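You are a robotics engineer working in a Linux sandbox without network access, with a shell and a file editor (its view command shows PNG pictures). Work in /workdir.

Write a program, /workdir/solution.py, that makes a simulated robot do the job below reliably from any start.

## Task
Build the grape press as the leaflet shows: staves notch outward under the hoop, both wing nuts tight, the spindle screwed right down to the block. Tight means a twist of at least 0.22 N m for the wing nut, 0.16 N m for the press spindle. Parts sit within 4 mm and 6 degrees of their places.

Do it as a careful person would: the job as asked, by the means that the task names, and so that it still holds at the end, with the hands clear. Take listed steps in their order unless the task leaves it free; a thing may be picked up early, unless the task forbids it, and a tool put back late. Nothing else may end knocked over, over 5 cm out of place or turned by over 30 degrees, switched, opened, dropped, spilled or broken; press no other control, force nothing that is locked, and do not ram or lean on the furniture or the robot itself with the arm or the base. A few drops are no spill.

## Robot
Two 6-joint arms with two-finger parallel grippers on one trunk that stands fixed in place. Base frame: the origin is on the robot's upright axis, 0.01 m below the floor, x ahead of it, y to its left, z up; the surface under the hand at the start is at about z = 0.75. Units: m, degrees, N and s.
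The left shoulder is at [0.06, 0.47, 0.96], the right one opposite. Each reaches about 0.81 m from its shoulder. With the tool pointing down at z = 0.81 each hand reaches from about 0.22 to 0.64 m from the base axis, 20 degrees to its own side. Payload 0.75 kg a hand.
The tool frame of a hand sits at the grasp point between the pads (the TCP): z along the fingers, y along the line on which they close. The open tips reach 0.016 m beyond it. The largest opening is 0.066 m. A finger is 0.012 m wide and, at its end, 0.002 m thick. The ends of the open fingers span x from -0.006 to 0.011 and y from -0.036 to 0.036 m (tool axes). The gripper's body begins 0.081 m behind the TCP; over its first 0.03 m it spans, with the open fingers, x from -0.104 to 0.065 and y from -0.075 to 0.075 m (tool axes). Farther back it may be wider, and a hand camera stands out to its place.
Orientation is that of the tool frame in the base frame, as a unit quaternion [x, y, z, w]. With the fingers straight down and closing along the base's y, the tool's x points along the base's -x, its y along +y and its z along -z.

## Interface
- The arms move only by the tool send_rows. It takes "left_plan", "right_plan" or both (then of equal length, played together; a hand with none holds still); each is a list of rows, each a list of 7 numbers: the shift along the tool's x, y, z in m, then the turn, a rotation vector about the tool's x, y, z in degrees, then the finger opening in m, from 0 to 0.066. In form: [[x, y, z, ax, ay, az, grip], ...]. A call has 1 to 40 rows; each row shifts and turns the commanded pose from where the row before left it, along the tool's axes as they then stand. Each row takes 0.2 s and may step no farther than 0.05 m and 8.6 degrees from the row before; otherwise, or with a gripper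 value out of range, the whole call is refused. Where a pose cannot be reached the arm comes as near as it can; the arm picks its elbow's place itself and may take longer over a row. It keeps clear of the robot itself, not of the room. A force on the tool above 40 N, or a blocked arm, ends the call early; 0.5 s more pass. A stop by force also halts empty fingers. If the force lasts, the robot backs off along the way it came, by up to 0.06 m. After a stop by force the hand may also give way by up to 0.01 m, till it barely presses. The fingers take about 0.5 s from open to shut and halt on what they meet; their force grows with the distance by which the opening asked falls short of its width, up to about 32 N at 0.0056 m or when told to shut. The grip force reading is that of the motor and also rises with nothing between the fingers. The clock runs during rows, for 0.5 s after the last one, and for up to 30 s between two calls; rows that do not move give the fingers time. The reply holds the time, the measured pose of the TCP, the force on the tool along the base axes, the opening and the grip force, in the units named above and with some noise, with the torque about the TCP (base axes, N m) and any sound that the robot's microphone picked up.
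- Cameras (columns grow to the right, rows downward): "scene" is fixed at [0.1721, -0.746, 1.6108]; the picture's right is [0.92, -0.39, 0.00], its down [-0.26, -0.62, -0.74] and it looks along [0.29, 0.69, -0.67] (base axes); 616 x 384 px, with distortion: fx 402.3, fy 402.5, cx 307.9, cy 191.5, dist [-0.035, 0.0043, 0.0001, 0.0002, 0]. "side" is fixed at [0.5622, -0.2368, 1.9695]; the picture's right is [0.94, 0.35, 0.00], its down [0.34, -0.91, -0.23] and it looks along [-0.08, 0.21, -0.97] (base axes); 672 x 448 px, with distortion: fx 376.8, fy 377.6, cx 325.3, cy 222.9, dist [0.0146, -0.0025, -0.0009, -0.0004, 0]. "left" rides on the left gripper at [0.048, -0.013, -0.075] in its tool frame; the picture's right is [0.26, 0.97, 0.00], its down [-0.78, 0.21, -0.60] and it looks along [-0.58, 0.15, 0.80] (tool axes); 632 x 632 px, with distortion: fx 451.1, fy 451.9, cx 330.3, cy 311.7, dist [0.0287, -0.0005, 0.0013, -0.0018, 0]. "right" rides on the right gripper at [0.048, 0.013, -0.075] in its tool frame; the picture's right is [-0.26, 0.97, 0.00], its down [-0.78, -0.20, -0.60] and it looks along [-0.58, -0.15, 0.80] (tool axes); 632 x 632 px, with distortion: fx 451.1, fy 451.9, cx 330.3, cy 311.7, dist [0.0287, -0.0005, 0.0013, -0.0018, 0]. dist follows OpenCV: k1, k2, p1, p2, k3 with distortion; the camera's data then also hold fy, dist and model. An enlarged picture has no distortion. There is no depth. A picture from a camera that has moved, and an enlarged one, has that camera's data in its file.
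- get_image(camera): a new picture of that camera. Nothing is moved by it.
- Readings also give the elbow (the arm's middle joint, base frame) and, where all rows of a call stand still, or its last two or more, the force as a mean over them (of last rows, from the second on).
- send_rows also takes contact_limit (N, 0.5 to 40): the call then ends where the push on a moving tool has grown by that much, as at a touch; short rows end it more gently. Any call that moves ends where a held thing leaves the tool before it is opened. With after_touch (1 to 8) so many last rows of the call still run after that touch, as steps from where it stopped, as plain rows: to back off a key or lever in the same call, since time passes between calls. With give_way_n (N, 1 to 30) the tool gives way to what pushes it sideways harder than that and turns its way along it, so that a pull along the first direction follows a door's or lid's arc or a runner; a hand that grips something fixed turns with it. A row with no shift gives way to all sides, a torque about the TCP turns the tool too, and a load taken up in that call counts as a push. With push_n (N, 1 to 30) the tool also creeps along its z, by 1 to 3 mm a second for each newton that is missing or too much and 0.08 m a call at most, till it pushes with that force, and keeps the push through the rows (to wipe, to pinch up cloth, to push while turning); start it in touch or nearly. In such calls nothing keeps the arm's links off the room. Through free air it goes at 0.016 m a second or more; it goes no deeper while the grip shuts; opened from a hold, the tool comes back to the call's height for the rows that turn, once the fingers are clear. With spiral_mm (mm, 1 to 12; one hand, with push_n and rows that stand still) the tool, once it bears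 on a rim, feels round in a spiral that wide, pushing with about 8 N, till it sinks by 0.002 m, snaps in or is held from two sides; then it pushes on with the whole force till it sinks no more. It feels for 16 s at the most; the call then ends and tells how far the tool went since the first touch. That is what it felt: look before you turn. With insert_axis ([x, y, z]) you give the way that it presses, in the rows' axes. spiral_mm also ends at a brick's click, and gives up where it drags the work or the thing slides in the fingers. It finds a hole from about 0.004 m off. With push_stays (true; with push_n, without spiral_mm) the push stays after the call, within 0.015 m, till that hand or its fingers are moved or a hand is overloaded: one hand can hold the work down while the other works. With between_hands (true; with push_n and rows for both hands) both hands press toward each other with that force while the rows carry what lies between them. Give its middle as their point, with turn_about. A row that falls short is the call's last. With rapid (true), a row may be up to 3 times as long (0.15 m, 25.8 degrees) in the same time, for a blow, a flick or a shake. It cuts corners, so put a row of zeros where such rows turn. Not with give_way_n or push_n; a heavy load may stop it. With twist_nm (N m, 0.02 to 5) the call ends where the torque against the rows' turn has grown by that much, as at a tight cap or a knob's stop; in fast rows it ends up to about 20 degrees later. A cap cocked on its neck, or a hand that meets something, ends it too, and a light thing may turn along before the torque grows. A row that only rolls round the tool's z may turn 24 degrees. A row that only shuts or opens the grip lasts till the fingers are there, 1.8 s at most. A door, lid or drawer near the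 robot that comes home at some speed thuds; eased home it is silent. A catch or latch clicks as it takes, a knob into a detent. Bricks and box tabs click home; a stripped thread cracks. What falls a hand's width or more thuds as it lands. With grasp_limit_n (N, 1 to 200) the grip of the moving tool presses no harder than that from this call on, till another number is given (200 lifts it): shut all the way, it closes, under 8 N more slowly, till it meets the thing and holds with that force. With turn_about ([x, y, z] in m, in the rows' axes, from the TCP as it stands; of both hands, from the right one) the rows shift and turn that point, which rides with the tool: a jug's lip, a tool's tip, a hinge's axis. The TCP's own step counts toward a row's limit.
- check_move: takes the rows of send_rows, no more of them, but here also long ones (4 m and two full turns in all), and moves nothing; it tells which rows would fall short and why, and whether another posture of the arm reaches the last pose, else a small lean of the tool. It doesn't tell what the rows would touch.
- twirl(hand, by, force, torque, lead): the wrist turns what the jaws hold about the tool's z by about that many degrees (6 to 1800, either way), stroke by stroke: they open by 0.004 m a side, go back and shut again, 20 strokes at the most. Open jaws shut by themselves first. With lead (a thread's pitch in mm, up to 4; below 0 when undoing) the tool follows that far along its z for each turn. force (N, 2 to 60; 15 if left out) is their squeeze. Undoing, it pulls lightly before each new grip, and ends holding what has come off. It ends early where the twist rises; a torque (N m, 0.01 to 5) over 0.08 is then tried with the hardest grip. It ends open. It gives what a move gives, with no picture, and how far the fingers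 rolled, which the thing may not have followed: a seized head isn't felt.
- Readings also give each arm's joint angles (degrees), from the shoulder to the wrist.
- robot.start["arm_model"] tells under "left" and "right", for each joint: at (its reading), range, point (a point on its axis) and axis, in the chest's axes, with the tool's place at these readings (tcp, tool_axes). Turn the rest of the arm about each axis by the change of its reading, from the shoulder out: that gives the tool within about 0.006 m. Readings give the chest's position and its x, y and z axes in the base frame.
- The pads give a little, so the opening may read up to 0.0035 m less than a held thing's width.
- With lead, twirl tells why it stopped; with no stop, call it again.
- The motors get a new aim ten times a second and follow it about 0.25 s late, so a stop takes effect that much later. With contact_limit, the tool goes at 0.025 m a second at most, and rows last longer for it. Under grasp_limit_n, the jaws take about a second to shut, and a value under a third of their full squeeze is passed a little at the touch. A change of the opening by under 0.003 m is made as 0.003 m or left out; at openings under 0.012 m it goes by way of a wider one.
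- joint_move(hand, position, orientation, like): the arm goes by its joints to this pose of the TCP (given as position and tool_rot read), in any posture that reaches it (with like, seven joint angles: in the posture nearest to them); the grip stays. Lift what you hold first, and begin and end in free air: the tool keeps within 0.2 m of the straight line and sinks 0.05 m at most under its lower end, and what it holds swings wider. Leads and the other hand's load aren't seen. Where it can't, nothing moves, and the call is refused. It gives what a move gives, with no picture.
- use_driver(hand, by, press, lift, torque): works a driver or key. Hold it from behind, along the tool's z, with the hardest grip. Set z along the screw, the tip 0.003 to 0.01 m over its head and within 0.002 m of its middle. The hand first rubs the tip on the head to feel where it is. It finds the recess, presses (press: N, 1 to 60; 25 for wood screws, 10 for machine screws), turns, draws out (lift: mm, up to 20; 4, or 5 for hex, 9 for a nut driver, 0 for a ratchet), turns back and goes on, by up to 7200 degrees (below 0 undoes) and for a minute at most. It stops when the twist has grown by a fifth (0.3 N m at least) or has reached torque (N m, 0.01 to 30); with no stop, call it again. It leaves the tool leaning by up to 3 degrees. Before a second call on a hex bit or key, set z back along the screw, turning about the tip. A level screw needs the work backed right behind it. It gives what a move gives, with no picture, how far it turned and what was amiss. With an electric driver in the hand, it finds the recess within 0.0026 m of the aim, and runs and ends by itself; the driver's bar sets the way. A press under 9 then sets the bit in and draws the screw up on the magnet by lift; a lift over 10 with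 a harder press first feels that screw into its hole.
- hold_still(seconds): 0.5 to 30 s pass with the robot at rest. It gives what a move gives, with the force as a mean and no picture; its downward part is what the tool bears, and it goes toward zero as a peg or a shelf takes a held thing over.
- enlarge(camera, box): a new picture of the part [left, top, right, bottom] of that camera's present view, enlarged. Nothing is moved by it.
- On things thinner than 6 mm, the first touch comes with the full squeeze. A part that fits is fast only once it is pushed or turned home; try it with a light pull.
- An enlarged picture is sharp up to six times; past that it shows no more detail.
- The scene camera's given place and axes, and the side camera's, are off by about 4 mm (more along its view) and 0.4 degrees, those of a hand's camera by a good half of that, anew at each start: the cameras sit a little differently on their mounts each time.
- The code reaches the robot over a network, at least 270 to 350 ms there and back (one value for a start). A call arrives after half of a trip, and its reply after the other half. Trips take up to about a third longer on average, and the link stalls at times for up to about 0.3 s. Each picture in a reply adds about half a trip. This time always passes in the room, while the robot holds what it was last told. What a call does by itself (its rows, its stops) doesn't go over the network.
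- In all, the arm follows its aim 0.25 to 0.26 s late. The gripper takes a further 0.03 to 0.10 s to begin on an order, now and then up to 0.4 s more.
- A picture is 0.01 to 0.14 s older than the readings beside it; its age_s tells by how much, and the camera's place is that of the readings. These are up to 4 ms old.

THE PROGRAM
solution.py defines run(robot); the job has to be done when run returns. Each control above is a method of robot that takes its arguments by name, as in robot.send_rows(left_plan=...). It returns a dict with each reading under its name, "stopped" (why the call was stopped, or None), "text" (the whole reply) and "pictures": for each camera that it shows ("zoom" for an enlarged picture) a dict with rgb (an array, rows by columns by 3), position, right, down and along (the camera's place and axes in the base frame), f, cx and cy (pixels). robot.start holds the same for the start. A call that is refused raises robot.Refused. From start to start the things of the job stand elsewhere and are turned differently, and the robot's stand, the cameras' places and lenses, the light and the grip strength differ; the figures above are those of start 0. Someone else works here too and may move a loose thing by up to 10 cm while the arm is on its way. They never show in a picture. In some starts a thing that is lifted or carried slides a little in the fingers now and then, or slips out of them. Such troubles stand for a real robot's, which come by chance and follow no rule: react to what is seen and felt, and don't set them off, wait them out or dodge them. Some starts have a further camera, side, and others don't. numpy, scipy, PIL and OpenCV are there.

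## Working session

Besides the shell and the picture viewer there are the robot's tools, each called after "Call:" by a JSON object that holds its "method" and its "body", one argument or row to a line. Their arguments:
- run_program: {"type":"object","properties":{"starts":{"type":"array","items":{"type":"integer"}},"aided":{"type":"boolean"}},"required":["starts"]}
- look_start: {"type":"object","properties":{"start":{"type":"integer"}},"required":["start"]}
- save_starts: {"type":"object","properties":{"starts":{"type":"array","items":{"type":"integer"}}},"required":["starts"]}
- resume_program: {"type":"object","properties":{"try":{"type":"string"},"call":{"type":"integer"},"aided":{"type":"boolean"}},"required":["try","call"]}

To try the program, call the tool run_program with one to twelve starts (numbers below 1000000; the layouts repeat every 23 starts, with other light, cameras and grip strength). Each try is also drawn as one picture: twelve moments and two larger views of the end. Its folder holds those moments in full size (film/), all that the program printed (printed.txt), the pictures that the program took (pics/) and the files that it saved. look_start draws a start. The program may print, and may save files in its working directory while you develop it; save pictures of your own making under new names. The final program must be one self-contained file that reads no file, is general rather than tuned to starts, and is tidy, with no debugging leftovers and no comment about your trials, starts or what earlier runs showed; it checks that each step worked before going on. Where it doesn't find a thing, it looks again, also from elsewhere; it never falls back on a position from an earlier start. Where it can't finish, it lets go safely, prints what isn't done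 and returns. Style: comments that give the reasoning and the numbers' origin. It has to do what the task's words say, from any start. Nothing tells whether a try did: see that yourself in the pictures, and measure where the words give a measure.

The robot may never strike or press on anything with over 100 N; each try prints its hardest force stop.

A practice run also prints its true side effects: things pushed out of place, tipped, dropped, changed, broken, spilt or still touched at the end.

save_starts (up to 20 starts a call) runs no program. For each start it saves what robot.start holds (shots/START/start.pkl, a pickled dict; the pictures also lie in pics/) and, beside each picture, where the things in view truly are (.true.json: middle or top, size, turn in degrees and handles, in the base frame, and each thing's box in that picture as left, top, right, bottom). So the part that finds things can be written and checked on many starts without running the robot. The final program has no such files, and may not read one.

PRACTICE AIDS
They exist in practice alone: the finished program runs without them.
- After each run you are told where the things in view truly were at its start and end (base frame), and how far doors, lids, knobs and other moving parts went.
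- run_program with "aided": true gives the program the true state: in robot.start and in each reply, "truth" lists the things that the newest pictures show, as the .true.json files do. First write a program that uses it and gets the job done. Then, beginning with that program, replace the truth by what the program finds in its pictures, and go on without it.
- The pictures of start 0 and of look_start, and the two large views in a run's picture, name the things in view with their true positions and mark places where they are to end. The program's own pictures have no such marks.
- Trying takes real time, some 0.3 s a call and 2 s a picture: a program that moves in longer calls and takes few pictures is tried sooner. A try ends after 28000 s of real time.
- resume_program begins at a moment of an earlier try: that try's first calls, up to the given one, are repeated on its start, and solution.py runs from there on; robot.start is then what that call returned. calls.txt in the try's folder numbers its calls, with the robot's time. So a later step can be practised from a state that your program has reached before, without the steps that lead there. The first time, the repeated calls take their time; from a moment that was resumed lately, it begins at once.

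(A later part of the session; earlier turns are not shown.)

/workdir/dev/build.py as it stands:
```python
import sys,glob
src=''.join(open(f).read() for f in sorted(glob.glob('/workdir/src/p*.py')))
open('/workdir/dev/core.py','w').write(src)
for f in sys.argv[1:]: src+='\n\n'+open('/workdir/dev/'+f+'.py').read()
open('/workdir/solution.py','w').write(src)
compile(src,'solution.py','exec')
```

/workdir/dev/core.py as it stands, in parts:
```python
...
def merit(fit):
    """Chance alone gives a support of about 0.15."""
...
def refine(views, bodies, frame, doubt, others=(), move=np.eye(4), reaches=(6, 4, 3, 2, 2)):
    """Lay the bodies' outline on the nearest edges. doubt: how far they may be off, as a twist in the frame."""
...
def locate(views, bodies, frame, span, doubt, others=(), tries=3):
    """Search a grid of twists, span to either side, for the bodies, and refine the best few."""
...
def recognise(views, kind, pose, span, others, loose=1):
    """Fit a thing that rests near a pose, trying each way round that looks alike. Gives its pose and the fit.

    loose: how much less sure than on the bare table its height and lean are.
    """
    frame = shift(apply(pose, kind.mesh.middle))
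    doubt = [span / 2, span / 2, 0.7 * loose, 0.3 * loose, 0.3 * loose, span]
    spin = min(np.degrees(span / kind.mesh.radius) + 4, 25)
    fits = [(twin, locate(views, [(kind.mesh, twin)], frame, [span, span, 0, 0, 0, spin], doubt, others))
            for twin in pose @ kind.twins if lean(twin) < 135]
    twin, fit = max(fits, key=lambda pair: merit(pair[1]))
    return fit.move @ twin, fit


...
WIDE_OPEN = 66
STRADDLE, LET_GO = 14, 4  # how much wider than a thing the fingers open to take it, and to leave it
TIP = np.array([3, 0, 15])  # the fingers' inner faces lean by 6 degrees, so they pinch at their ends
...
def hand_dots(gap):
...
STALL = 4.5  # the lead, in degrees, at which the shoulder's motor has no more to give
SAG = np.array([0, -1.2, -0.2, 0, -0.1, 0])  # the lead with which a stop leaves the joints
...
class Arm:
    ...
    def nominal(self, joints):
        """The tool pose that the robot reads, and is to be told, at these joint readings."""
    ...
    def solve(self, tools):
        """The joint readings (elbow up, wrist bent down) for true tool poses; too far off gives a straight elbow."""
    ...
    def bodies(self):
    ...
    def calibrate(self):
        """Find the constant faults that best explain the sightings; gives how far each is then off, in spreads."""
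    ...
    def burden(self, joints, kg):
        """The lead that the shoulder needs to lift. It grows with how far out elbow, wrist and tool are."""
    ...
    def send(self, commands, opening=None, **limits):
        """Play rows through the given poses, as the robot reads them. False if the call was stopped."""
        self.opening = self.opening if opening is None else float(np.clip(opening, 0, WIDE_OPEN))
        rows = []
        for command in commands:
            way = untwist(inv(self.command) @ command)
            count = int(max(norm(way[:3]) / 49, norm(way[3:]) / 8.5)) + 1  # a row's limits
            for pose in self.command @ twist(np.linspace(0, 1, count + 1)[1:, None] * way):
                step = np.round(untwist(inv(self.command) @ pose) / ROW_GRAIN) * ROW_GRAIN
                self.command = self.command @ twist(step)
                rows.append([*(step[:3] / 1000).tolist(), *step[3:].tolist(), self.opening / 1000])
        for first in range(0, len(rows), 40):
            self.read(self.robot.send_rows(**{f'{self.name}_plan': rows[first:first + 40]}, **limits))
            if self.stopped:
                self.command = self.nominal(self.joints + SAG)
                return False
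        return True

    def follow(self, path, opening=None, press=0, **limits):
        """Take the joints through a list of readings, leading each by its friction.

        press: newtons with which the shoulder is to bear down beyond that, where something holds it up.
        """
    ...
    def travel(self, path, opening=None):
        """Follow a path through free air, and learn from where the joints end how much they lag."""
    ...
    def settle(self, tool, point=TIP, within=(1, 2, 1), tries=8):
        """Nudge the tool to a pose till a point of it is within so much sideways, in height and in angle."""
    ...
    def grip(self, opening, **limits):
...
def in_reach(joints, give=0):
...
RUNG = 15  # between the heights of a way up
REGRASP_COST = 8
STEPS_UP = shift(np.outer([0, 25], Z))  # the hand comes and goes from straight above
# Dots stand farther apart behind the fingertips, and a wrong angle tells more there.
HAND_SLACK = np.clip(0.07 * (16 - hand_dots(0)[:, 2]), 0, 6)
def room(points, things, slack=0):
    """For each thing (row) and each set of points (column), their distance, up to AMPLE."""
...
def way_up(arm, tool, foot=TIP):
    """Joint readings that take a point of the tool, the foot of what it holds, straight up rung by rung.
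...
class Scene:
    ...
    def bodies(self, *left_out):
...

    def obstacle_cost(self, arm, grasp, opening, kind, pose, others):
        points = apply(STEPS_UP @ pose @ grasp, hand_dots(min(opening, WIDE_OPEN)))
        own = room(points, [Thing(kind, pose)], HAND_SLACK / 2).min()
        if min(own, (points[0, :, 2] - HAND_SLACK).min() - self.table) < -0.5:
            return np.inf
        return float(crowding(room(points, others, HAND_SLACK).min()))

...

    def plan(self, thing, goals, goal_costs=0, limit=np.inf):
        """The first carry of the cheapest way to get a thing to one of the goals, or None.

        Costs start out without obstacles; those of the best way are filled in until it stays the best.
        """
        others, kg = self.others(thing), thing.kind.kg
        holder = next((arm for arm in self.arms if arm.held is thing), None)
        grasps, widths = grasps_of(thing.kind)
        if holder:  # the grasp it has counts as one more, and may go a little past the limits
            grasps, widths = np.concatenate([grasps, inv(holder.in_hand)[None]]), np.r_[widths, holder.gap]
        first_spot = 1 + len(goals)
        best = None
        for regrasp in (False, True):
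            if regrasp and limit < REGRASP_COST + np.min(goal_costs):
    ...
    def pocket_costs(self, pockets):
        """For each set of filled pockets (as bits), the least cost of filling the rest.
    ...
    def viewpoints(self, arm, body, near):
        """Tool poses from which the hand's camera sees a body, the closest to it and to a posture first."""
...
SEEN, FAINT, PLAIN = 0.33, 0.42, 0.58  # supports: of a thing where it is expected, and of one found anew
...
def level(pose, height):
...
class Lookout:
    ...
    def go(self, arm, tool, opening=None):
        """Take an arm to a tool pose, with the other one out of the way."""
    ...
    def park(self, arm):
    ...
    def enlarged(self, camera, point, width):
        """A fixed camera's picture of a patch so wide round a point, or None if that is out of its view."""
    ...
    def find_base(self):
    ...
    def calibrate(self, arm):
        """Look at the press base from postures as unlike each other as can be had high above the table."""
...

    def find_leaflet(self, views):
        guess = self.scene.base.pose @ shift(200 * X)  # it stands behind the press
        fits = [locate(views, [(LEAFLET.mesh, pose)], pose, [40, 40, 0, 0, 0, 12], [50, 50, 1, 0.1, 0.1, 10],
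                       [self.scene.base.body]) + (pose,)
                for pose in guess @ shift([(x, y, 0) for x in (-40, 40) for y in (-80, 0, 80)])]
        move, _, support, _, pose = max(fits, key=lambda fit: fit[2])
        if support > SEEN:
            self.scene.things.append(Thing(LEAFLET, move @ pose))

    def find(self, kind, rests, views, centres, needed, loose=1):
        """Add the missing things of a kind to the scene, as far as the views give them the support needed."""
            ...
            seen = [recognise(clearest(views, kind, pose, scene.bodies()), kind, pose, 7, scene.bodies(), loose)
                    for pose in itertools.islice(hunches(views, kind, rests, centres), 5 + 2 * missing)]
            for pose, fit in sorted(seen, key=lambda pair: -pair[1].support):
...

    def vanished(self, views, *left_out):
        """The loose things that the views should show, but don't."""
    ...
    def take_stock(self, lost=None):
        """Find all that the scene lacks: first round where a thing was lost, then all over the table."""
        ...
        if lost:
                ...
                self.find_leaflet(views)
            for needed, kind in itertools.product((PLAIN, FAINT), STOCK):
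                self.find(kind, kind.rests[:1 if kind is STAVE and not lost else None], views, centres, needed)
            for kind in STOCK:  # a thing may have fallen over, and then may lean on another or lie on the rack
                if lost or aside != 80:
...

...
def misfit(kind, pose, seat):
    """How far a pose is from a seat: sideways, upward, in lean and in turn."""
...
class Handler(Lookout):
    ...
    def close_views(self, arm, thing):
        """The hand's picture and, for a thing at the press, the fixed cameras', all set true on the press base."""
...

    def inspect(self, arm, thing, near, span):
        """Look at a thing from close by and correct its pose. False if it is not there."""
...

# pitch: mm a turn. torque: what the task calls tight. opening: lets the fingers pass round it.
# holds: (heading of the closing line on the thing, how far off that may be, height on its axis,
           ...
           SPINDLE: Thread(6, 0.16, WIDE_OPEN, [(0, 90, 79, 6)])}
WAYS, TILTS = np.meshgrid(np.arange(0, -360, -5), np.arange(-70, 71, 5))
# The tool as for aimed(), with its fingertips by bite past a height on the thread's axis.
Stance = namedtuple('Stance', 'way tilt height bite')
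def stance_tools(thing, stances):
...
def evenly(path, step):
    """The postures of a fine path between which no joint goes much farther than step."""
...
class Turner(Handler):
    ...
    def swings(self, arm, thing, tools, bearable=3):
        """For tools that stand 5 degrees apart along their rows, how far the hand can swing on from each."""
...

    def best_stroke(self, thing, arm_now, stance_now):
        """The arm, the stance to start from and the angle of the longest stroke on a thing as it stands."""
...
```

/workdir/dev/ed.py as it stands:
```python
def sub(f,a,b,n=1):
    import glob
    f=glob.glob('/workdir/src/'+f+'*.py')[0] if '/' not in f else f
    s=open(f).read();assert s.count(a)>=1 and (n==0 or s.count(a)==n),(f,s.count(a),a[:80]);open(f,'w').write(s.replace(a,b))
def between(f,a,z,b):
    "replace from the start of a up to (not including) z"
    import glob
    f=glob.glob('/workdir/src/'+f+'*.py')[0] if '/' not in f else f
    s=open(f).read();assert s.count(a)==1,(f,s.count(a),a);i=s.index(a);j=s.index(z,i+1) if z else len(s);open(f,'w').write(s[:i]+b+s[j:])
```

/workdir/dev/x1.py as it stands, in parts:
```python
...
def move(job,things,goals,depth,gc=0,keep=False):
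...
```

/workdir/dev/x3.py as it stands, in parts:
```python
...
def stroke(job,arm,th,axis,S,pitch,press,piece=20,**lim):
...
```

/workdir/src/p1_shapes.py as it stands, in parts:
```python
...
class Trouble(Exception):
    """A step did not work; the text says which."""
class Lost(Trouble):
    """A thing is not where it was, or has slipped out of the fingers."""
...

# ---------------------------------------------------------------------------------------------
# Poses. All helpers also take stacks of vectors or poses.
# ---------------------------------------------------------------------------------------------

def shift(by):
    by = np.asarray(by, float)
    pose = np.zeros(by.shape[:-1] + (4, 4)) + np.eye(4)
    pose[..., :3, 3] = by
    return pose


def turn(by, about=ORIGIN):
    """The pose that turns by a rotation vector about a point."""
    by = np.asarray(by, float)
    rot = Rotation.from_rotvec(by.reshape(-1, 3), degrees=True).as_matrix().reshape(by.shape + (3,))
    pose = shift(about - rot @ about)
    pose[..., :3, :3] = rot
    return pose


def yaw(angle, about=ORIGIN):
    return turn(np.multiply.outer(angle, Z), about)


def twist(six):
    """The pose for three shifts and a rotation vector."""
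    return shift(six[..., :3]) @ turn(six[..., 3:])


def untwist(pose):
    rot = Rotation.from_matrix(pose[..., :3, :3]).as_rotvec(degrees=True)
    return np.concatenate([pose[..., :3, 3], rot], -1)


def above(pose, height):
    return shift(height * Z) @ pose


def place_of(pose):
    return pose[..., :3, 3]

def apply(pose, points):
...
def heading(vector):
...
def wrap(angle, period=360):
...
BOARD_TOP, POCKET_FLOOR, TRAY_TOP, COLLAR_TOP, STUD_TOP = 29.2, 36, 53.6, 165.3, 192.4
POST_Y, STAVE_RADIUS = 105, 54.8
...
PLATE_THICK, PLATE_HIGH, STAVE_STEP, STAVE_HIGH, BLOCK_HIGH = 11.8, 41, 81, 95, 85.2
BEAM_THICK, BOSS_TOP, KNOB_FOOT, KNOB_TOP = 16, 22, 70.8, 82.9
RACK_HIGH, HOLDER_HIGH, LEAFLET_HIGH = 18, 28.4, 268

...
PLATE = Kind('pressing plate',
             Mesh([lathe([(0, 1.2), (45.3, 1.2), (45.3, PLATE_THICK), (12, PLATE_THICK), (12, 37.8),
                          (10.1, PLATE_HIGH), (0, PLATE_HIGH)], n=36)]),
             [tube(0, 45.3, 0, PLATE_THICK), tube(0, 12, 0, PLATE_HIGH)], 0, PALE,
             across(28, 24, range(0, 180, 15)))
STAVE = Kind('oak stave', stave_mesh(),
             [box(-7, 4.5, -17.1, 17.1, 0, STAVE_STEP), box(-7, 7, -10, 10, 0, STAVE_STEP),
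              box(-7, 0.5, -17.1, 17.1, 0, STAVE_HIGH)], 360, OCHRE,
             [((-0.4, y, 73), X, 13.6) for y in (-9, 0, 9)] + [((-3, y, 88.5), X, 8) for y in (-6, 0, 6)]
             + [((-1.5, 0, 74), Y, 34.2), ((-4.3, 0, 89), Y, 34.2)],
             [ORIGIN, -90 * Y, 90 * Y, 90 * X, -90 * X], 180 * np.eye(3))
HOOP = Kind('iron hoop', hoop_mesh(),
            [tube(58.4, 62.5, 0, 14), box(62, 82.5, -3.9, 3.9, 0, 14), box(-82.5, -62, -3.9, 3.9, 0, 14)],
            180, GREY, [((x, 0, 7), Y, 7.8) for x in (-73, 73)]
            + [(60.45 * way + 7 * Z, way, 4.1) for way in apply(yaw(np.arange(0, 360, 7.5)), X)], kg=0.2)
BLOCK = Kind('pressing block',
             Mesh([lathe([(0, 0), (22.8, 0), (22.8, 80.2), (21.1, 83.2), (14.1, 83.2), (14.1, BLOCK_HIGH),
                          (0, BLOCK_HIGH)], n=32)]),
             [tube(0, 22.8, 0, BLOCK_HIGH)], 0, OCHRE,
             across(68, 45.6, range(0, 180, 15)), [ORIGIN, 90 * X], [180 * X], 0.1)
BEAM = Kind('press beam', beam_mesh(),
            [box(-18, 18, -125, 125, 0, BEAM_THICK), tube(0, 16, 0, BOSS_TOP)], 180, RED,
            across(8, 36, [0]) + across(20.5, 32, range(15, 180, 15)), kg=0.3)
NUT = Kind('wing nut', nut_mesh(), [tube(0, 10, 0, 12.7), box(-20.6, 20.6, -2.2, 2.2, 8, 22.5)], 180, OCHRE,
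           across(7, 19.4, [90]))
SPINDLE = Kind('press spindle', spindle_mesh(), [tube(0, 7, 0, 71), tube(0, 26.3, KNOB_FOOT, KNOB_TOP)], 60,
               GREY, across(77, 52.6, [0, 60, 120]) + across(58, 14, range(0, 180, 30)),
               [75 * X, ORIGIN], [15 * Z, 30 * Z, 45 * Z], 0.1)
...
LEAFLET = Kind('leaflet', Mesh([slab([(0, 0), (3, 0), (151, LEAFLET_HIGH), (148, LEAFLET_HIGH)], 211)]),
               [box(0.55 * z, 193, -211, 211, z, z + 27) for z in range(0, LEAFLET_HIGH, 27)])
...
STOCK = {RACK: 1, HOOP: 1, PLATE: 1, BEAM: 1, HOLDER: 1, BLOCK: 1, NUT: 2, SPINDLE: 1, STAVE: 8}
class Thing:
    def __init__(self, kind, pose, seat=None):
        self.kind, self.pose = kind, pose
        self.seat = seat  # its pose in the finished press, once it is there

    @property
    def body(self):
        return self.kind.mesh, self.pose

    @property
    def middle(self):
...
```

View /tmp/m.png

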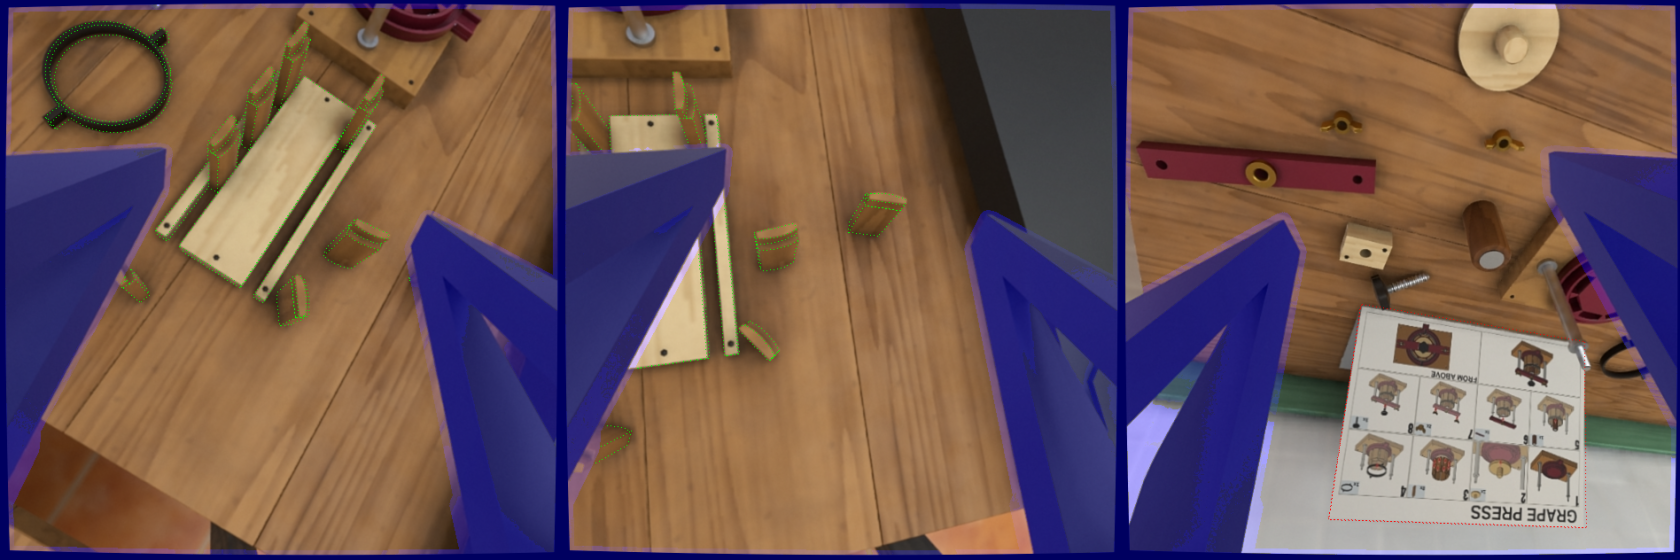

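```bash
cd /workdir/dev; cat > /tmp/e.py <<'E'
from ed import *
between('p5','    def find_leaflet','    def find(','''    def find_leaflet(self, views):
        base = self.scene.base
        guesses = base.pose @ shift([(x, y, 0) for x in (150, 230) for y in range(-160, 161, 80)])  # behind the press
        fit, guess = max(((locate(views, [(LEAFLET.mesh, guess)], guess, [40, 40, 0, 0, 0, 10],
                                  [50, 50, 1, 0.1, 0.1, 10], [base.body], tries=2), guess) for guess in guesses),
                         key=lambda pair: merit(pair[0]))
        if fit.support > SEEN:
            self.scene.things.append(Thing(LEAFLET, fit.move @ guess))

''')
sub('p5','5 + 2 * missing','10 + 2 * missing')
between('p5','            for needed, kind in itertools','            for kind in STOCK:  # a thing may','''            for needed in (PLAIN, FAINT):
                for view in views:  # what is known already sets each picture true
                    fit = refine([view], scene.bodies(), self.middle, [2, 2, 2, 0.3, 0.3, 0.3], reaches=(6, 4, 3))
                    if fit.support > FAINT and fit.count > 60:
                        view.pose = inv(fit.move) @ view.pose
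                for kind in STOCK:
                    self.find(kind, kind.rests[:1 if kind is STAVE and not lost else None], views, centres, needed)
''')
E
./py /tmp/e.py; ./py build.py; ./py findtest.py 24 3 5 & ./py findtest.py 24 11 20; wait
```

```text
Traceback (most recent call last):
  File "/workdir/dev/findtest.py", line 13, in <module>
    try: job.take_stock()
         ~~~~~~~~~~~~~~^^
  File "/workdir/dev/core.py", line 1345, in take_stock
    fit = refine([view], scene.bodies(), self.middle, [2, 2, 2, 0.3, 0.3, 0.3], reaches=(6, 4, 3))
                                         ^^^^^^^^^^^
AttributeError: 'Lookout' object has no attribute 'middle'
Traceback (most recent call last):
  File "/workdir/dev/findtest.py", line 13, in <module>
    try: job.take_stock()
         ~~~~~~~~~~~~~~^^
  File "/workdir/dev/core.py", line 1345, in take_stock
    fit = refine([view], scene.bodies(), self.middle, [2, 2, 2, 0.3, 0.3, 0.3], reaches=(6, 4, 3))
                                         ^^^^^^^^^^^
AttributeError: 'Lookout' object has no attribute 'middle'
```

```bash
cd /workdir/dev; sed -i 's/;Q=\[V\]/;Q=[V];job.middle=r.base@shift(80*Z)/' findtest.py; (./py findtest.py 24 3 5 18 > /tmp/f1.txt 2>&1 &) ; (./py findtest.py 24 11 20 2 > /tmp/f2.txt 2>&1 &); sleep 8
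cat > /tmp/e.py <<'E'
from ed import *
sub('p3','''            if self.stopped:
                self.command = self.nominal(self.joints + SAG)
                return False
''','''            if self.stopped:
                self.command = self.nominal(self.joints + SAG)
            if self.held and self.gap < 0.6:
                lost, self.held = self.held, None
                lost.pose = self.tool @ self.in_hand
                raise Lost(lost)
            if self.stopped:
                return False
''')
sub('p4','''    def obstacle_cost(''','''    def way_in(self, arm):
        """Joint readings that slide the held thing over the table till it is near enough for the shoulder to lift."""
        kind, liftable = arm.held.kind, STALL - 0.85
        if arm.burden(arm.joints, kind.kg) < liftable:
            return []
        inward = apply(yaw(heading(arm.shoulder - place_of(arm.tool))), X)
        tools = yaw(np.arange(-20, 21), arm.shoulder)[:, None] @ shift(np.outer(np.arange(16) * 12, inward)) @ arm.tool
        joints, dots = arm.solve(tools), np.concatenate([hand_dots(arm.gap), apply(arm.in_hand, kind.dots)])
        gaps = np.array([room(apply(row, dots), self.others()).min(0) for row in tools])
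        aside = abs((tools @ arm.in_hand)[..., 1, 3] - self.base.pose[1, 3])
        free = (gaps > min(gaps[20, 0] - 2, 12)) & in_reach(joints, 8) & (aside < max(aside[20, 0] + 5, TABLE_SIDE))
        unseen, ways, queue = set(map(tuple, np.argwhere(free))), {(20, 0): []}, [(20, 0)]
        for i, j in queue:
            for cell in (i, j + 1), (i - 1, j + 1), (i + 1, j + 1), (i - 1, j), (i + 1, j):
                if cell in unseen and cell not in ways:
                    ways[cell] = ways[i, j] + [joints[cell]]
                    queue.append(cell)
        burdens = np.maximum(arm.burden(joints, kind.kg), liftable)
        return ways[min(ways, key=lambda cell: burdens[cell] + len(ways[cell]) / 500)]

    def obstacle_cost(''')
sub('p4','REGRASP_COST = 8\n','REGRASP_COST = 8\nTABLE_SIDE = 540  # this far to either side of the press, a thing is well on the table\n')
sub('p1','''        self.seat = seat  # its pose in the finished press, once it is there
''','''        self.seat = seat  # its pose in the finished press, once it is there

    @property
    def loose(self):
        """How much less sure its height and lean are than those of a thing that rests flat."""
        return 1 if max(rest[2, :3] @ self.pose[2, :3] for rest in self.kind.rests) > np.cos(np.radians(3)) else 8
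''')
sub('p2','''    twin, fit = max(fits, key=lambda pair: merit(pair[1]))
''','''    twin, fit = max(fits, key=lambda pair: merit(pair[1]) * (1.05 if pair is fits[0] else 1))
''')
between('p6','    def inspect(',None,'''    def inspect(self, arm, thing, near):
        """Look at a thing from close by and correct its pose; also see that its neighbours are still there."""
        for tool in itertools.islice(self.scene.viewpoints(arm, thing.body, near), 0, 12, 6):
            self.go(arm, tool, WIDE_OPEN)
            views = [arm.look()]
            pose, fit = recognise(views, thing.kind, thing.pose, 12, self.scene.bodies(thing), thing.loose)
            if fit.support > FAINT and fit.count > 25:
                thing.pose = pose
                views += filter(None, [self.enlarged(camera, thing.middle, 380) for camera in self.fixed])
                for other in self.vanished(views, thing):
                    raise Lost(other)
                return
        raise Lost(thing)

    def check_place(self, views, thing, span, loose):
        """Correct the pose of a thing that is at most a few mm off."""
        fit = locate(views, [thing.body], shift(thing.middle), [span, span, 0, 0, 0, span],
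                     [span / 2, span / 2, 0.7 * loose, 0.3 * loose, 0.3 * loose, span / 2], self.scene.bodies(thing))
        if fit.support < SEEN or fit.count < 25:
            raise Lost(thing)
        thing.pose = fit.move @ thing.pose

    def check_hold(self, arm):
        """See how a thing sits in the fingers now."""
        thing = arm.held
        thing.pose = arm.tool @ arm.in_hand
        views, others = self.close_views(arm, thing), self.scene.bodies()
        # It can slide between the pads and swing about the closing line; the rest is nearly fixed.
        frame, freedom = arm.tool @ shift(TIP), np.array([1, 0.4, 1, 0.7, 2, 0.7])
        fit = locate(views, [thing.body], frame, np.zeros(6), freedom, others)
        for span in [8, 0, 8, 4, 20, 4], [15, 0, 15, 12, 50, 8]:
            wide = locate(views, [thing.body], frame, span, 5 * freedom, others)
            fit = wide if wide.support > fit.support + 0.08 else fit
            if fit.support > FAINT:
                break
        thing.pose = fit.move @ thing.pose
        arm.in_hand = inv(arm.tool) @ thing.pose

    def take(self, thing, carry):
        """Pinch a thing and lift it a little."""
        arm = carry.arm
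        self.go(arm, above(thing.pose @ carry.grasp, 32), carry.width + STRADDLE)
        for height, span in (27, 6), (0, 3):
            arm.settle(above(thing.pose @ carry.grasp, height), within=(2, 3, 2))
            self.check_place([arm.look()], thing, span, thing.loose)
        arm.settle(thing.pose @ carry.grasp, within=(1, 1, 1.5))
        arm.grip(0)
        arm.held, arm.in_hand = thing, inv(arm.tool) @ thing.pose
        if slide := self.scene.way_in(arm):
            arm.travel(slide)
        arm.travel(way_up(arm, arm.tool, place_of(arm.in_hand))[1:4])
        self.check_hold(arm)

    def bring(self, arm, pose, within):
        arm.settle(pose @ inv(arm.in_hand), place_of(arm.in_hand), within)

    def lower(self, arm, pose, beyond):
        """Take the held thing down to a pose and let the shoulder sink on by so much; gives how far it went on.

        Were the other joints to go on too, they would shove a thing that is held up sideways.
        """
        path = arm.line(arm.tool, pose @ inv(arm.in_hand), 1.5)
        sink = np.degrees(beyond / norm((place_of(pose) - arm.shoulder)[:2]))
        arm.follow(np.concatenate([path, path[-1] + np.outer([0.5, 1], [0, sink, 0, 0, 0, 0])]))
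        return pose[2, 3] - (arm.tool @ arm.in_hand)[2, 3]

    def put(self, arm, seat, depth):
        """Lower the held thing into a seat whose last so many mm are a close fit. False if it won't go in.

        The arm lands within about 1 mm of its aim, which is more than some seats leave, so the thing
        pecks lightly at places round the aim till it sinks in.
        """
        thing = arm.held
        heights = np.arange(depth + 14, depth + 110, 8)
        gaps = room(apply(shift(np.outer(heights, Z)) @ seat, thing.kind.dots), self.scene.others()).min(0)
        clear = heights[(gaps > 9).argmax()]  # from there down it may pass close by other things
        self.go(arm, above(seat, clear + 10) @ inv(arm.in_hand))
        self.bring(arm, above(seat, clear), (2, 3, 2))
        self.check_hold(arm)
        if clear > heights[0]:
            self.bring(arm, above(seat, clear - 3), (1.5, 3, 1.5))
            self.bring(arm, above(seat, heights[0] + 2), (2, 3, 2))
            self.check_hold(arm)
        self.bring(arm, above(seat, heights[0]), (1.2, 2, 1.5))
        for attempt in range(14):
            aim = shift(apply(yaw(137.5 * attempt), 0.5 * np.sqrt(max(attempt - 2, 0)) * X)) @ seat
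            self.bring(arm, above(aim, depth + 2), (0.6, 1.2, 0.8))
            if not depth or self.lower(arm, above(aim, depth - 1), 6) > 2.5:
                self.lower(arm, seat, 5)
                self.check_hold(arm)
                if (misfit(thing.kind, thing.pose, seat) < [3, 2.5, 5, 5]).all():
                    return True
            self.bring(arm, above(seat, depth + 5), (2, 3, 2))
            self.check_hold(arm)
        return False

    def release(self, arm, extra=LET_GO):
        arm.held = None
        arm.grip(arm.gap + 1.5 + extra)  # the pads give by about 1.5 mm
        arm.travel(way_up(arm, arm.tool)[1:4])

    def set_down(self, arm, spot):
        """Leave the held thing on the table."""
        thing = arm.held
        if not self.put(arm, spot, 0):
            self.lower(arm, spot, 5)
        self.release(arm, STRADDLE)
        thing.pose = level(thing.pose @ inv(spot), 0) @ spot

    def aside(self, thing):
        """The carry that takes a thing to the handiest free spot."""
        spots = self.scene.spots(thing)
        carry = self.scene.plan(thing, spots, regrasps=[False]) if len(spots) else None
        if not carry:
            raise Trouble(f'no hand can carry the {thing.kind.name} from where it is')
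        return carry._replace(goal=None)

    def next_carry(self, things, goals, goal_costs):
        """Of some things the one that is cheapest to bring to a goal, and its next carry."""
        chosen, best = things[0], None
        for thing in things:
            if carry := self.scene.plan(thing, goals, goal_costs, best.cost if best else np.inf):
                chosen, best = thing, carry
        return chosen, best or self.aside(chosen)

    def fetch(self, kind, goals, goal_costs):
        """Get a loose thing of a kind into a hand, held so that it can go to one of the goals. Gives that carry."""
        things = [thing for thing in self.scene.things if thing.kind is kind and thing.seat is None]
        for _ in range(5):
            thing, carry = self.next_carry(things, goals, goal_costs)
            things = [thing]
            self.inspect(carry.arm, thing, carry.arm.solve(thing.pose @ carry.grasp))
            self.take(*self.next_carry(things, goals, goal_costs))
            _, carry = self.next_carry(things, goals, goal_costs)
            if carry.goal is not None:
                return carry
            self.set_down(carry.arm, carry.target)
        raise Trouble(f'no grasp brings the {kind.name} to its place')

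    def seat(self, arm, seat, depth, within=3.3):
        """Put the held thing in its place in the press, let go, and see whether it sits right."""
        thing = arm.held
        if not self.put(arm, seat, depth):
            return False
        self.release(arm)
        views = self.close_views(arm, thing)
        pose, fit = recognise(views, thing.kind, seat, 4, self.scene.bodies(thing), 5)
        if fit.support < SEEN:
            raise Lost(thing)
        thing.pose = pose
        if (abs(misfit(thing.kind, pose, seat)) < [within, 3.3, 5, 5]).all():  # the task allows 4 mm and 6 degrees
            thing.seat = seat
        return thing.seat is not None
''')
sub('p4','def plan(self, thing, goals, goal_costs=0, limit=np.inf):','def plan(self, thing, goals, goal_costs=0, limit=np.inf, regrasps=(False, True)):');sub('p4','for regrasp in (False, True):','for regrasp in regrasps:')
between('p7','# pitch: mm a turn','WAYS, TILTS','''# pitch: mm a turn. end: the height at which it gets tight. opening: lets the fingers pass round it.
# holds, the firmest first: (heading of the closing line on the thing, how far off that may be,
# height on its axis, how far the fingertips go past that point).
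Thread = namedtuple('Thread', 'pitch end opening holds')
THREADS = {NUT: Thread(1.5, COLLAR_TOP + BEAM_THICK, 58, [(78, 34, 10, 3), (0, 15, 17, 8)]),
           SPINDLE: Thread(2, TRAY_TOP + PLATE_THICK + BLOCK_HIGH, WIDE_OPEN, [(0, 90, 78, 6)])}
''')
between('p7','    def best_stroke',None,'''    def best_stroke(self, thing, arm_now, stance_now, firm):
        """The arm, the stance to start from and the angle of the longest stroke on a thing as it stands."""
        best, holds = (0, None, None, 0), THREADS[thing.kind].holds
        for arm, hold in itertools.product(self.arms, holds):
            line, leeway, height, bite = hold
            stances = np.stack(np.broadcast_arrays(WAYS, TILTS, height, bite), -1)
            angles = self.swings(arm, thing, stance_tools(thing, stances))
            askew = wrap(WAYS + 90 - heading(thing.pose[:3, 0]) - line, 180)
            worth = 100 + angles - 8 * abs(askew) / leeway - abs(TILTS - 30) / 10
            if firm and hold is holds[0]:  # a finger meets a wing 23 degrees past the middle of the hold
                worth += 200 * (angles > askew + 45)
            worth *= (angles > 0) * (abs(askew) <= leeway) * (1 if arm is arm_now else 0.8)
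            if stance_now:
                worth *= np.where(abs(TILTS - stance_now.tilt) < 20, 1, 0.9)
            k = np.unravel_index(worth.argmax(), worth.shape)
            if worth[k] > best[0]:
                best = worth[k], arm, Stance(*stances[k]), angles[k]
        if not best[0]:
            raise Trouble(f'no hand can swing round the {thing.kind.name}')
        return best[1:]

    def check_thread(self, arm, thing):
        """See how high a thing is on its thread and how it is turned; gives by how much it lags what was thought."""
        for look in lambda: [arm.look()], lambda: self.close_views(arm, thing):
            fit = locate(look(), [thing.body], thing.pose, [0, 0, 3, 0, 0, thing.kind.period / 2],
                         [0.4, 0.4, 2, 0.2, 0.2, 90], self.scene.bodies(thing))
            if fit.support > SEEN:
                thing.pose = level(fit.move @ thing.pose, (fit.move @ thing.pose)[2, 3])
                return wrap(heading(fit.move[:3, 0]) - 15, thing.kind.period) + 15
        raise Lost(thing)

    def swing(self, arm, thing, angle, piece=180, press=0):
        """Turn what the hand holds clockwise and down along its thread, piece by piece.

        Ends early, with True, once the fingers are prised 3 mm apart.
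        """
        angles, start, least = np.arange(angle + 1.0), arm.tool, arm.gap
        moves = shift(np.outer(-angles / 360 * THREADS[thing.kind].pitch, Z)) @ yaw(-angles, place_of(thing.pose))
        path = arm.solve(moves @ start)
        for first in range(0, angle, piece):
            if not arm.follow(evenly(path[first:first + piece + 1], 5), press=press) or abs(arm.gap - least) > 3:
                break
            least = min(least, arm.gap)
        gone = -heading((arm.tool @ inv(start))[:3, 0])
        thing.pose = moves[abs(wrap(angles - gone)).argmin()] @ thing.pose
        return arm.gap > least + 3

    def take_stance(self, thing, arm, stance, old):
        """Bring the open fingers round a thing for a stroke, by swinging back from an old stance if that can be done."""
        opening, path = THREADS[thing.kind].opening, None
        if old and abs(old.tilt - stance.tilt) < 20:
            now = old._replace(way=stance.way - 120 + wrap(heading(arm.tool[:3, 1]) - 90 - stance.way + 120))
            path = arm.solve(stance_tools(thing, np.linspace(now, stance, 90)))
        if path is None or not in_reach(path, 6).all():
            self.go(arm, above(stance_tools(thing, stance), 25), opening)
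        else:
            arm.travel(evenly(path, 7), opening)
        arm.settle(stance_tools(thing, stance), within=(2, 2, 3))

    def screw_down(self, arm, thing):
        """Turn a thing down its thread till it is tight. The torque reading is too rough to tell, but the grip does.

        A wing prises fingers that squeeze with 23 N or more apart by 0.3 mm a degree, which takes 0.4 N m.
        Where there is no wing, the fingers slip round at about 0.3 N m. Both are more than the task asks.
        """
        thread, stance, slips = THREADS[thing.kind], None, 0
        for _ in range(120):
            old_arm, old = arm, stance
            arm, stance, angle = self.best_stroke(thing, arm, stance, slips > 0)
            self.take_stance(thing, arm, stance, old if arm is old_arm else None)
            lag = self.check_thread(arm, thing)
            left = thing.pose[2, 3] - self.scene.table - thread.end
            if left < 1.5 and lag > 18:
                slips += 1
            elif thing.kind is SPINDLE:
                slips = 0
            if slips == (4 if thing.kind is NUT else 2):
                break
            if thing.kind is NUT and abs(lag) > 10:  # the wings stand otherwise than the stance was chosen for
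                continue
            arm.settle(stance_tools(thing, stance), within=(2, 2, 3))
            arm.grip(0)
            if thing.kind is NUT and left < 2 and arm.gap < 35:
                if self.swing(arm, thing, angle, piece=8):
                    break
            else:  # short strokes keep slipping fingers on the thing; a light push helps the thread to catch
                short = slips or (thing.kind is SPINDLE and left < 0)
                self.swing(arm, thing, min(angle, 30) if short else angle, press=2 * (left > 9.5))
            arm.grip(thread.opening)
        else:
            raise Trouble(f'the {thing.kind.name} does not get tight')
        self.release(arm, WIDE_OPEN)
        self.check_place(self.close_views(arm, thing), thing, 3, 3)
        if thing.pose[2, 3] - self.scene.table > thread.end + 2:
            raise Trouble(f'the {thing.kind.name} sticks before it is down')

    def start_nut(self, arm, mouth):
        """Set the held nut on its stud and give it a first stroke. False if it won't catch."""
        nut = arm.held
        self.go(arm, above(mouth, 22) @ inv(arm.in_hand))
        for _ in range(4):
            self.bring(arm, above(mouth, 8), (2, 3, 2))
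            self.check_hold(arm)
            self.bring(arm, above(mouth, 2), (0.6, 1.2, 1))
            self.lower(arm, above(mouth, -1), 4)
            arm.follow([arm.joints], press=2)
            nut.pose = level(mouth, (arm.tool @ arm.in_hand)[2, 3])
            self.swing(arm, nut, self.swings(arm, nut, yaw(WAYS[0], place_of(mouth)) @ arm.tool, 6)[0], press=2)
            # A pull of 2 or 3 N: a nut that has caught holds the hand down.
            arm.follow(arm.line(arm.tool, above(arm.tool, 9), 3))
            self.check_hold(arm)
            if (misfit(NUT, nut.pose, mouth)[:3] < [2.5, 0, 5]).all():
                arm.follow([arm.joints + [0, 0.2, 0, 0, 0, 0]])
                return True
            self.go(arm, above(mouth, 12) @ inv(arm.in_hand))
        return False

    def screw_on(self, arm, start):
        """Start the held thing on its thread, which begins at a pose, and screw it tight. False if it won't start."""
        thing = arm.held
        if not (self.start_nut(arm, start) if thing.kind is NUT else self.put(arm, start, SPINDLE_LEAD_IN)):
            return False
        self.release(arm, WIDE_OPEN)
        thing.seat, thing.pose = start, level(thing.pose, thing.pose[2, 3])
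        thing.pose[:2, 3] = start[:2, 3]
        self.screw_down(arm, thing)
        return True
''')
sub('p1','RACK_HIGH, HOLDER_HIGH','SPINDLE_LEAD_IN = 26  # so far the spindle slides into the beam before its thread takes\nRACK_HIGH, HOLDER_HIGH')
open('../src/p8_run.py','w').write('''

# ---------------------------------------------------------------------------------------------
# The job
# ---------------------------------------------------------------------------------------------

class Builder(Turner):
    """Goes through the leaflet's steps."""

    def install(self, kind, goals, fit_in, goal_costs=0, **how):
        """Get a thing of a kind into one of the goals, whatever gets moved or slips. Gives that goal's number."""
        for _ in range(8):
            try:
                carry = self.fetch(kind, goals, goal_costs)
                if fit_in(carry.arm, carry.target, **how):
                    return carry.goal
                if carry.arm.held:
                    self.set_down(carry.arm, self.aside(carry.arm.held).target)
            except Lost as lost:
                self.take_stock(lost.thing)
        raise Trouble(f'the {kind.name} does not go into its place')

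    def upright(self, place, step):
        """Upright poses at a place in the press, so many degrees apart."""
        return self.scene.base.pose @ shift(place) @ yaw(np.arange(0, 360, step))

    def over(self, kind, height):
        """The place in the press at some height over the middle of the part of a kind, as that really sits."""
        pose = next(thing.pose for thing in self.scene.things if thing.kind is kind)
        return [*place_of(inv(self.scene.base.pose) @ pose)[:2], height]

    def look_around(self):
        self.find_base()
        for arm in self.arms:
            self.calibrate(arm)
        self.take_stock()

    def lay_plate(self):
        # The staves will leave it 2.5 mm all round.
        self.install(PLATE, self.upright(TRAY_TOP * Z, 15), self.seat, depth=0, within=1.7)

    def stand_staves(self):
        pockets = self.upright(POCKET_FLOOR * Z, 45) @ shift(STAVE_RADIUS * X)
        rest = self.scene.pocket_costs(pockets)
        while True:
            seats = [thing.seat for thing in self.scene.things if thing.kind is STAVE and thing.seat is not None]
            filled = sum(1 << k for k, pocket in enumerate(pockets) if any(np.allclose(pocket, seat) for seat in seats))
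            if filled == 255:
                return
            costs = np.array([np.inf if filled >> k & 1 else rest[filled | 1 << k] for k in range(8)])
            self.install(STAVE, pockets, self.seat, costs - costs.min(), depth=TRAY_TOP - POCKET_FLOOR)

    def slip_on_hoop(self):
        self.install(HOOP, self.upright((POCKET_FLOOR + STAVE_STEP) * Z, 180), self.seat, depth=STAVE_HIGH - STAVE_STEP)

    def stand_block(self):
        # Its hollow foot goes over the plate's peg.
        self.install(BLOCK, self.upright(self.over(PLATE, TRAY_TOP + PLATE_THICK), 15), self.seat,
                     depth=PLATE_HIGH - PLATE_THICK)

    def lay_beam(self):
        self.install(BEAM, self.upright(COLLAR_TOP * Z, 180), self.seat, depth=STUD_TOP - COLLAR_TOP)

    def screw_on_nuts(self):
        for side in (-1, 1):
            self.install(NUT, self.upright([0, side * POST_Y, STUD_TOP], 10), self.screw_on)

    def screw_in_spindle(self):
        self.install(SPINDLE, self.upright(self.over(BEAM, COLLAR_TOP + BOSS_TOP - SPINDLE_LEAD_IN), 10), self.screw_on)

    def clear_hands(self):
        for arm in self.arms:
            if arm.held:
                self.set_down(arm, self.aside(arm.held).target)
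            self.park(arm)


def run(robot):
    builder = Builder(robot)
    steps = [('finding the parts', builder.look_around), ('the plate', builder.lay_plate),
             ('the staves', builder.stand_staves), ('the hoop', builder.slip_on_hoop),
             ('the block', builder.stand_block), ('the beam', builder.lay_beam),
             ('the wing nuts', builder.screw_on_nuts), ('the spindle', builder.screw_in_spindle)]
    for number, (_, step) in enumerate(steps):
        try:
            step()
        except (Trouble, robot.Refused) as trouble:
            print(f'Stopped: {trouble}. Not done: {", ".join(name for name, _ in steps[number:])}.')
            break
    else:
        print('The press is built.')
    try:
        builder.clear_hands()
    except (Trouble, robot.Refused) as trouble:
        print(f'The hands are not clear: {trouble}.')
''')
E
./py /tmp/e.py; grep -n "BLOCK" /workdir/runs/019_start0/*.py 2>/dev/null | tail -3 | cut -c1-400; grep -h "PUT\|LEFT" ../runs/019_start0/trace.txt | cut -c1-150
```

```text
273:             [tube(0, 22.8, 0, BLOCK_HIGH)], 0, across(68, 45.6, range(0, 180, 15)), [ORIGIN, 90 * X], 0.1)
1295:KINDS={k.name:k for k in(BASE,PLATE,STAVE,HOOP,BLOCK,BEAM,NUT,SPINDLE)}
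1368:    move(job,get(BLOCK),level(plate.pose,sc.table+TRAY_TOP+PLATE_THICK)@yaw(np.arange(0,360,15)),PLATE_HIGH-PLATE_THICK)
[69 134s] PUT 20 0.1 [501.9  49.7 810.    0.    0.  -61.2]
[85 152s] LEFT [ 0.2 -1.5  0.6 -0.  -0.   0.9] ([0.503, 0.045, 0.824], -58.0, 0, [0.804, 0.845])
[96 177s] PUT 19 0.6 [ 500.7   48.8  821.8   -0.    -0.  -135.3]
[120 214s] LEFT [-1.7 -1.1  0.5  0.1 -0.1 -0.8] ([0.503, 0.048, 0.858], -143.0, 0, [0.816, 0.901])
[130 233s] PUT 0 2.6 [501.9  49.7 921.7   0.    0.   -1.2]
[183 304s] LEFT [-0.1  0.3 -0.2 -0.  -0.  -0.1] ([0.504, 0.047, 0.926], -93.0, 0, [0.915, 0.937])
[197 327s] PUT 28 0.6 [499.7 -55.3 948.8   0.    0.  -81.2]
```

```bash
cd /workdir; cat /tmp/f1.txt | tail -80; echo ------; cat /tmp/f2.txt | tail -80; ls src dev; wc -l src/*.py
```

```text
------
dev:
base0.py
build.py
core.py
ed.py
findtest.py
g0.py
hull.npz
kin.py
layouts.pkl
mont.py
off.py
plantest.py
py
tools.py
tr.sh
v0.py
x1.py
x2.py
x3.py

src:
p1_shapes.py
p2_vision.py
p3_arm.py
p4_plan.py
p5_find.py
p6_job.py
p7_screw.py
p8_run.py
  335 src/p1_shapes.py
  283 src/p2_vision.py
  304 src/p3_arm.py
  267 src/p4_plan.py
  199 src/p5_find.py
  185 src/p6_job.py
  167 src/p7_screw.py
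   95 src/p8_run.py
 1835 total
```

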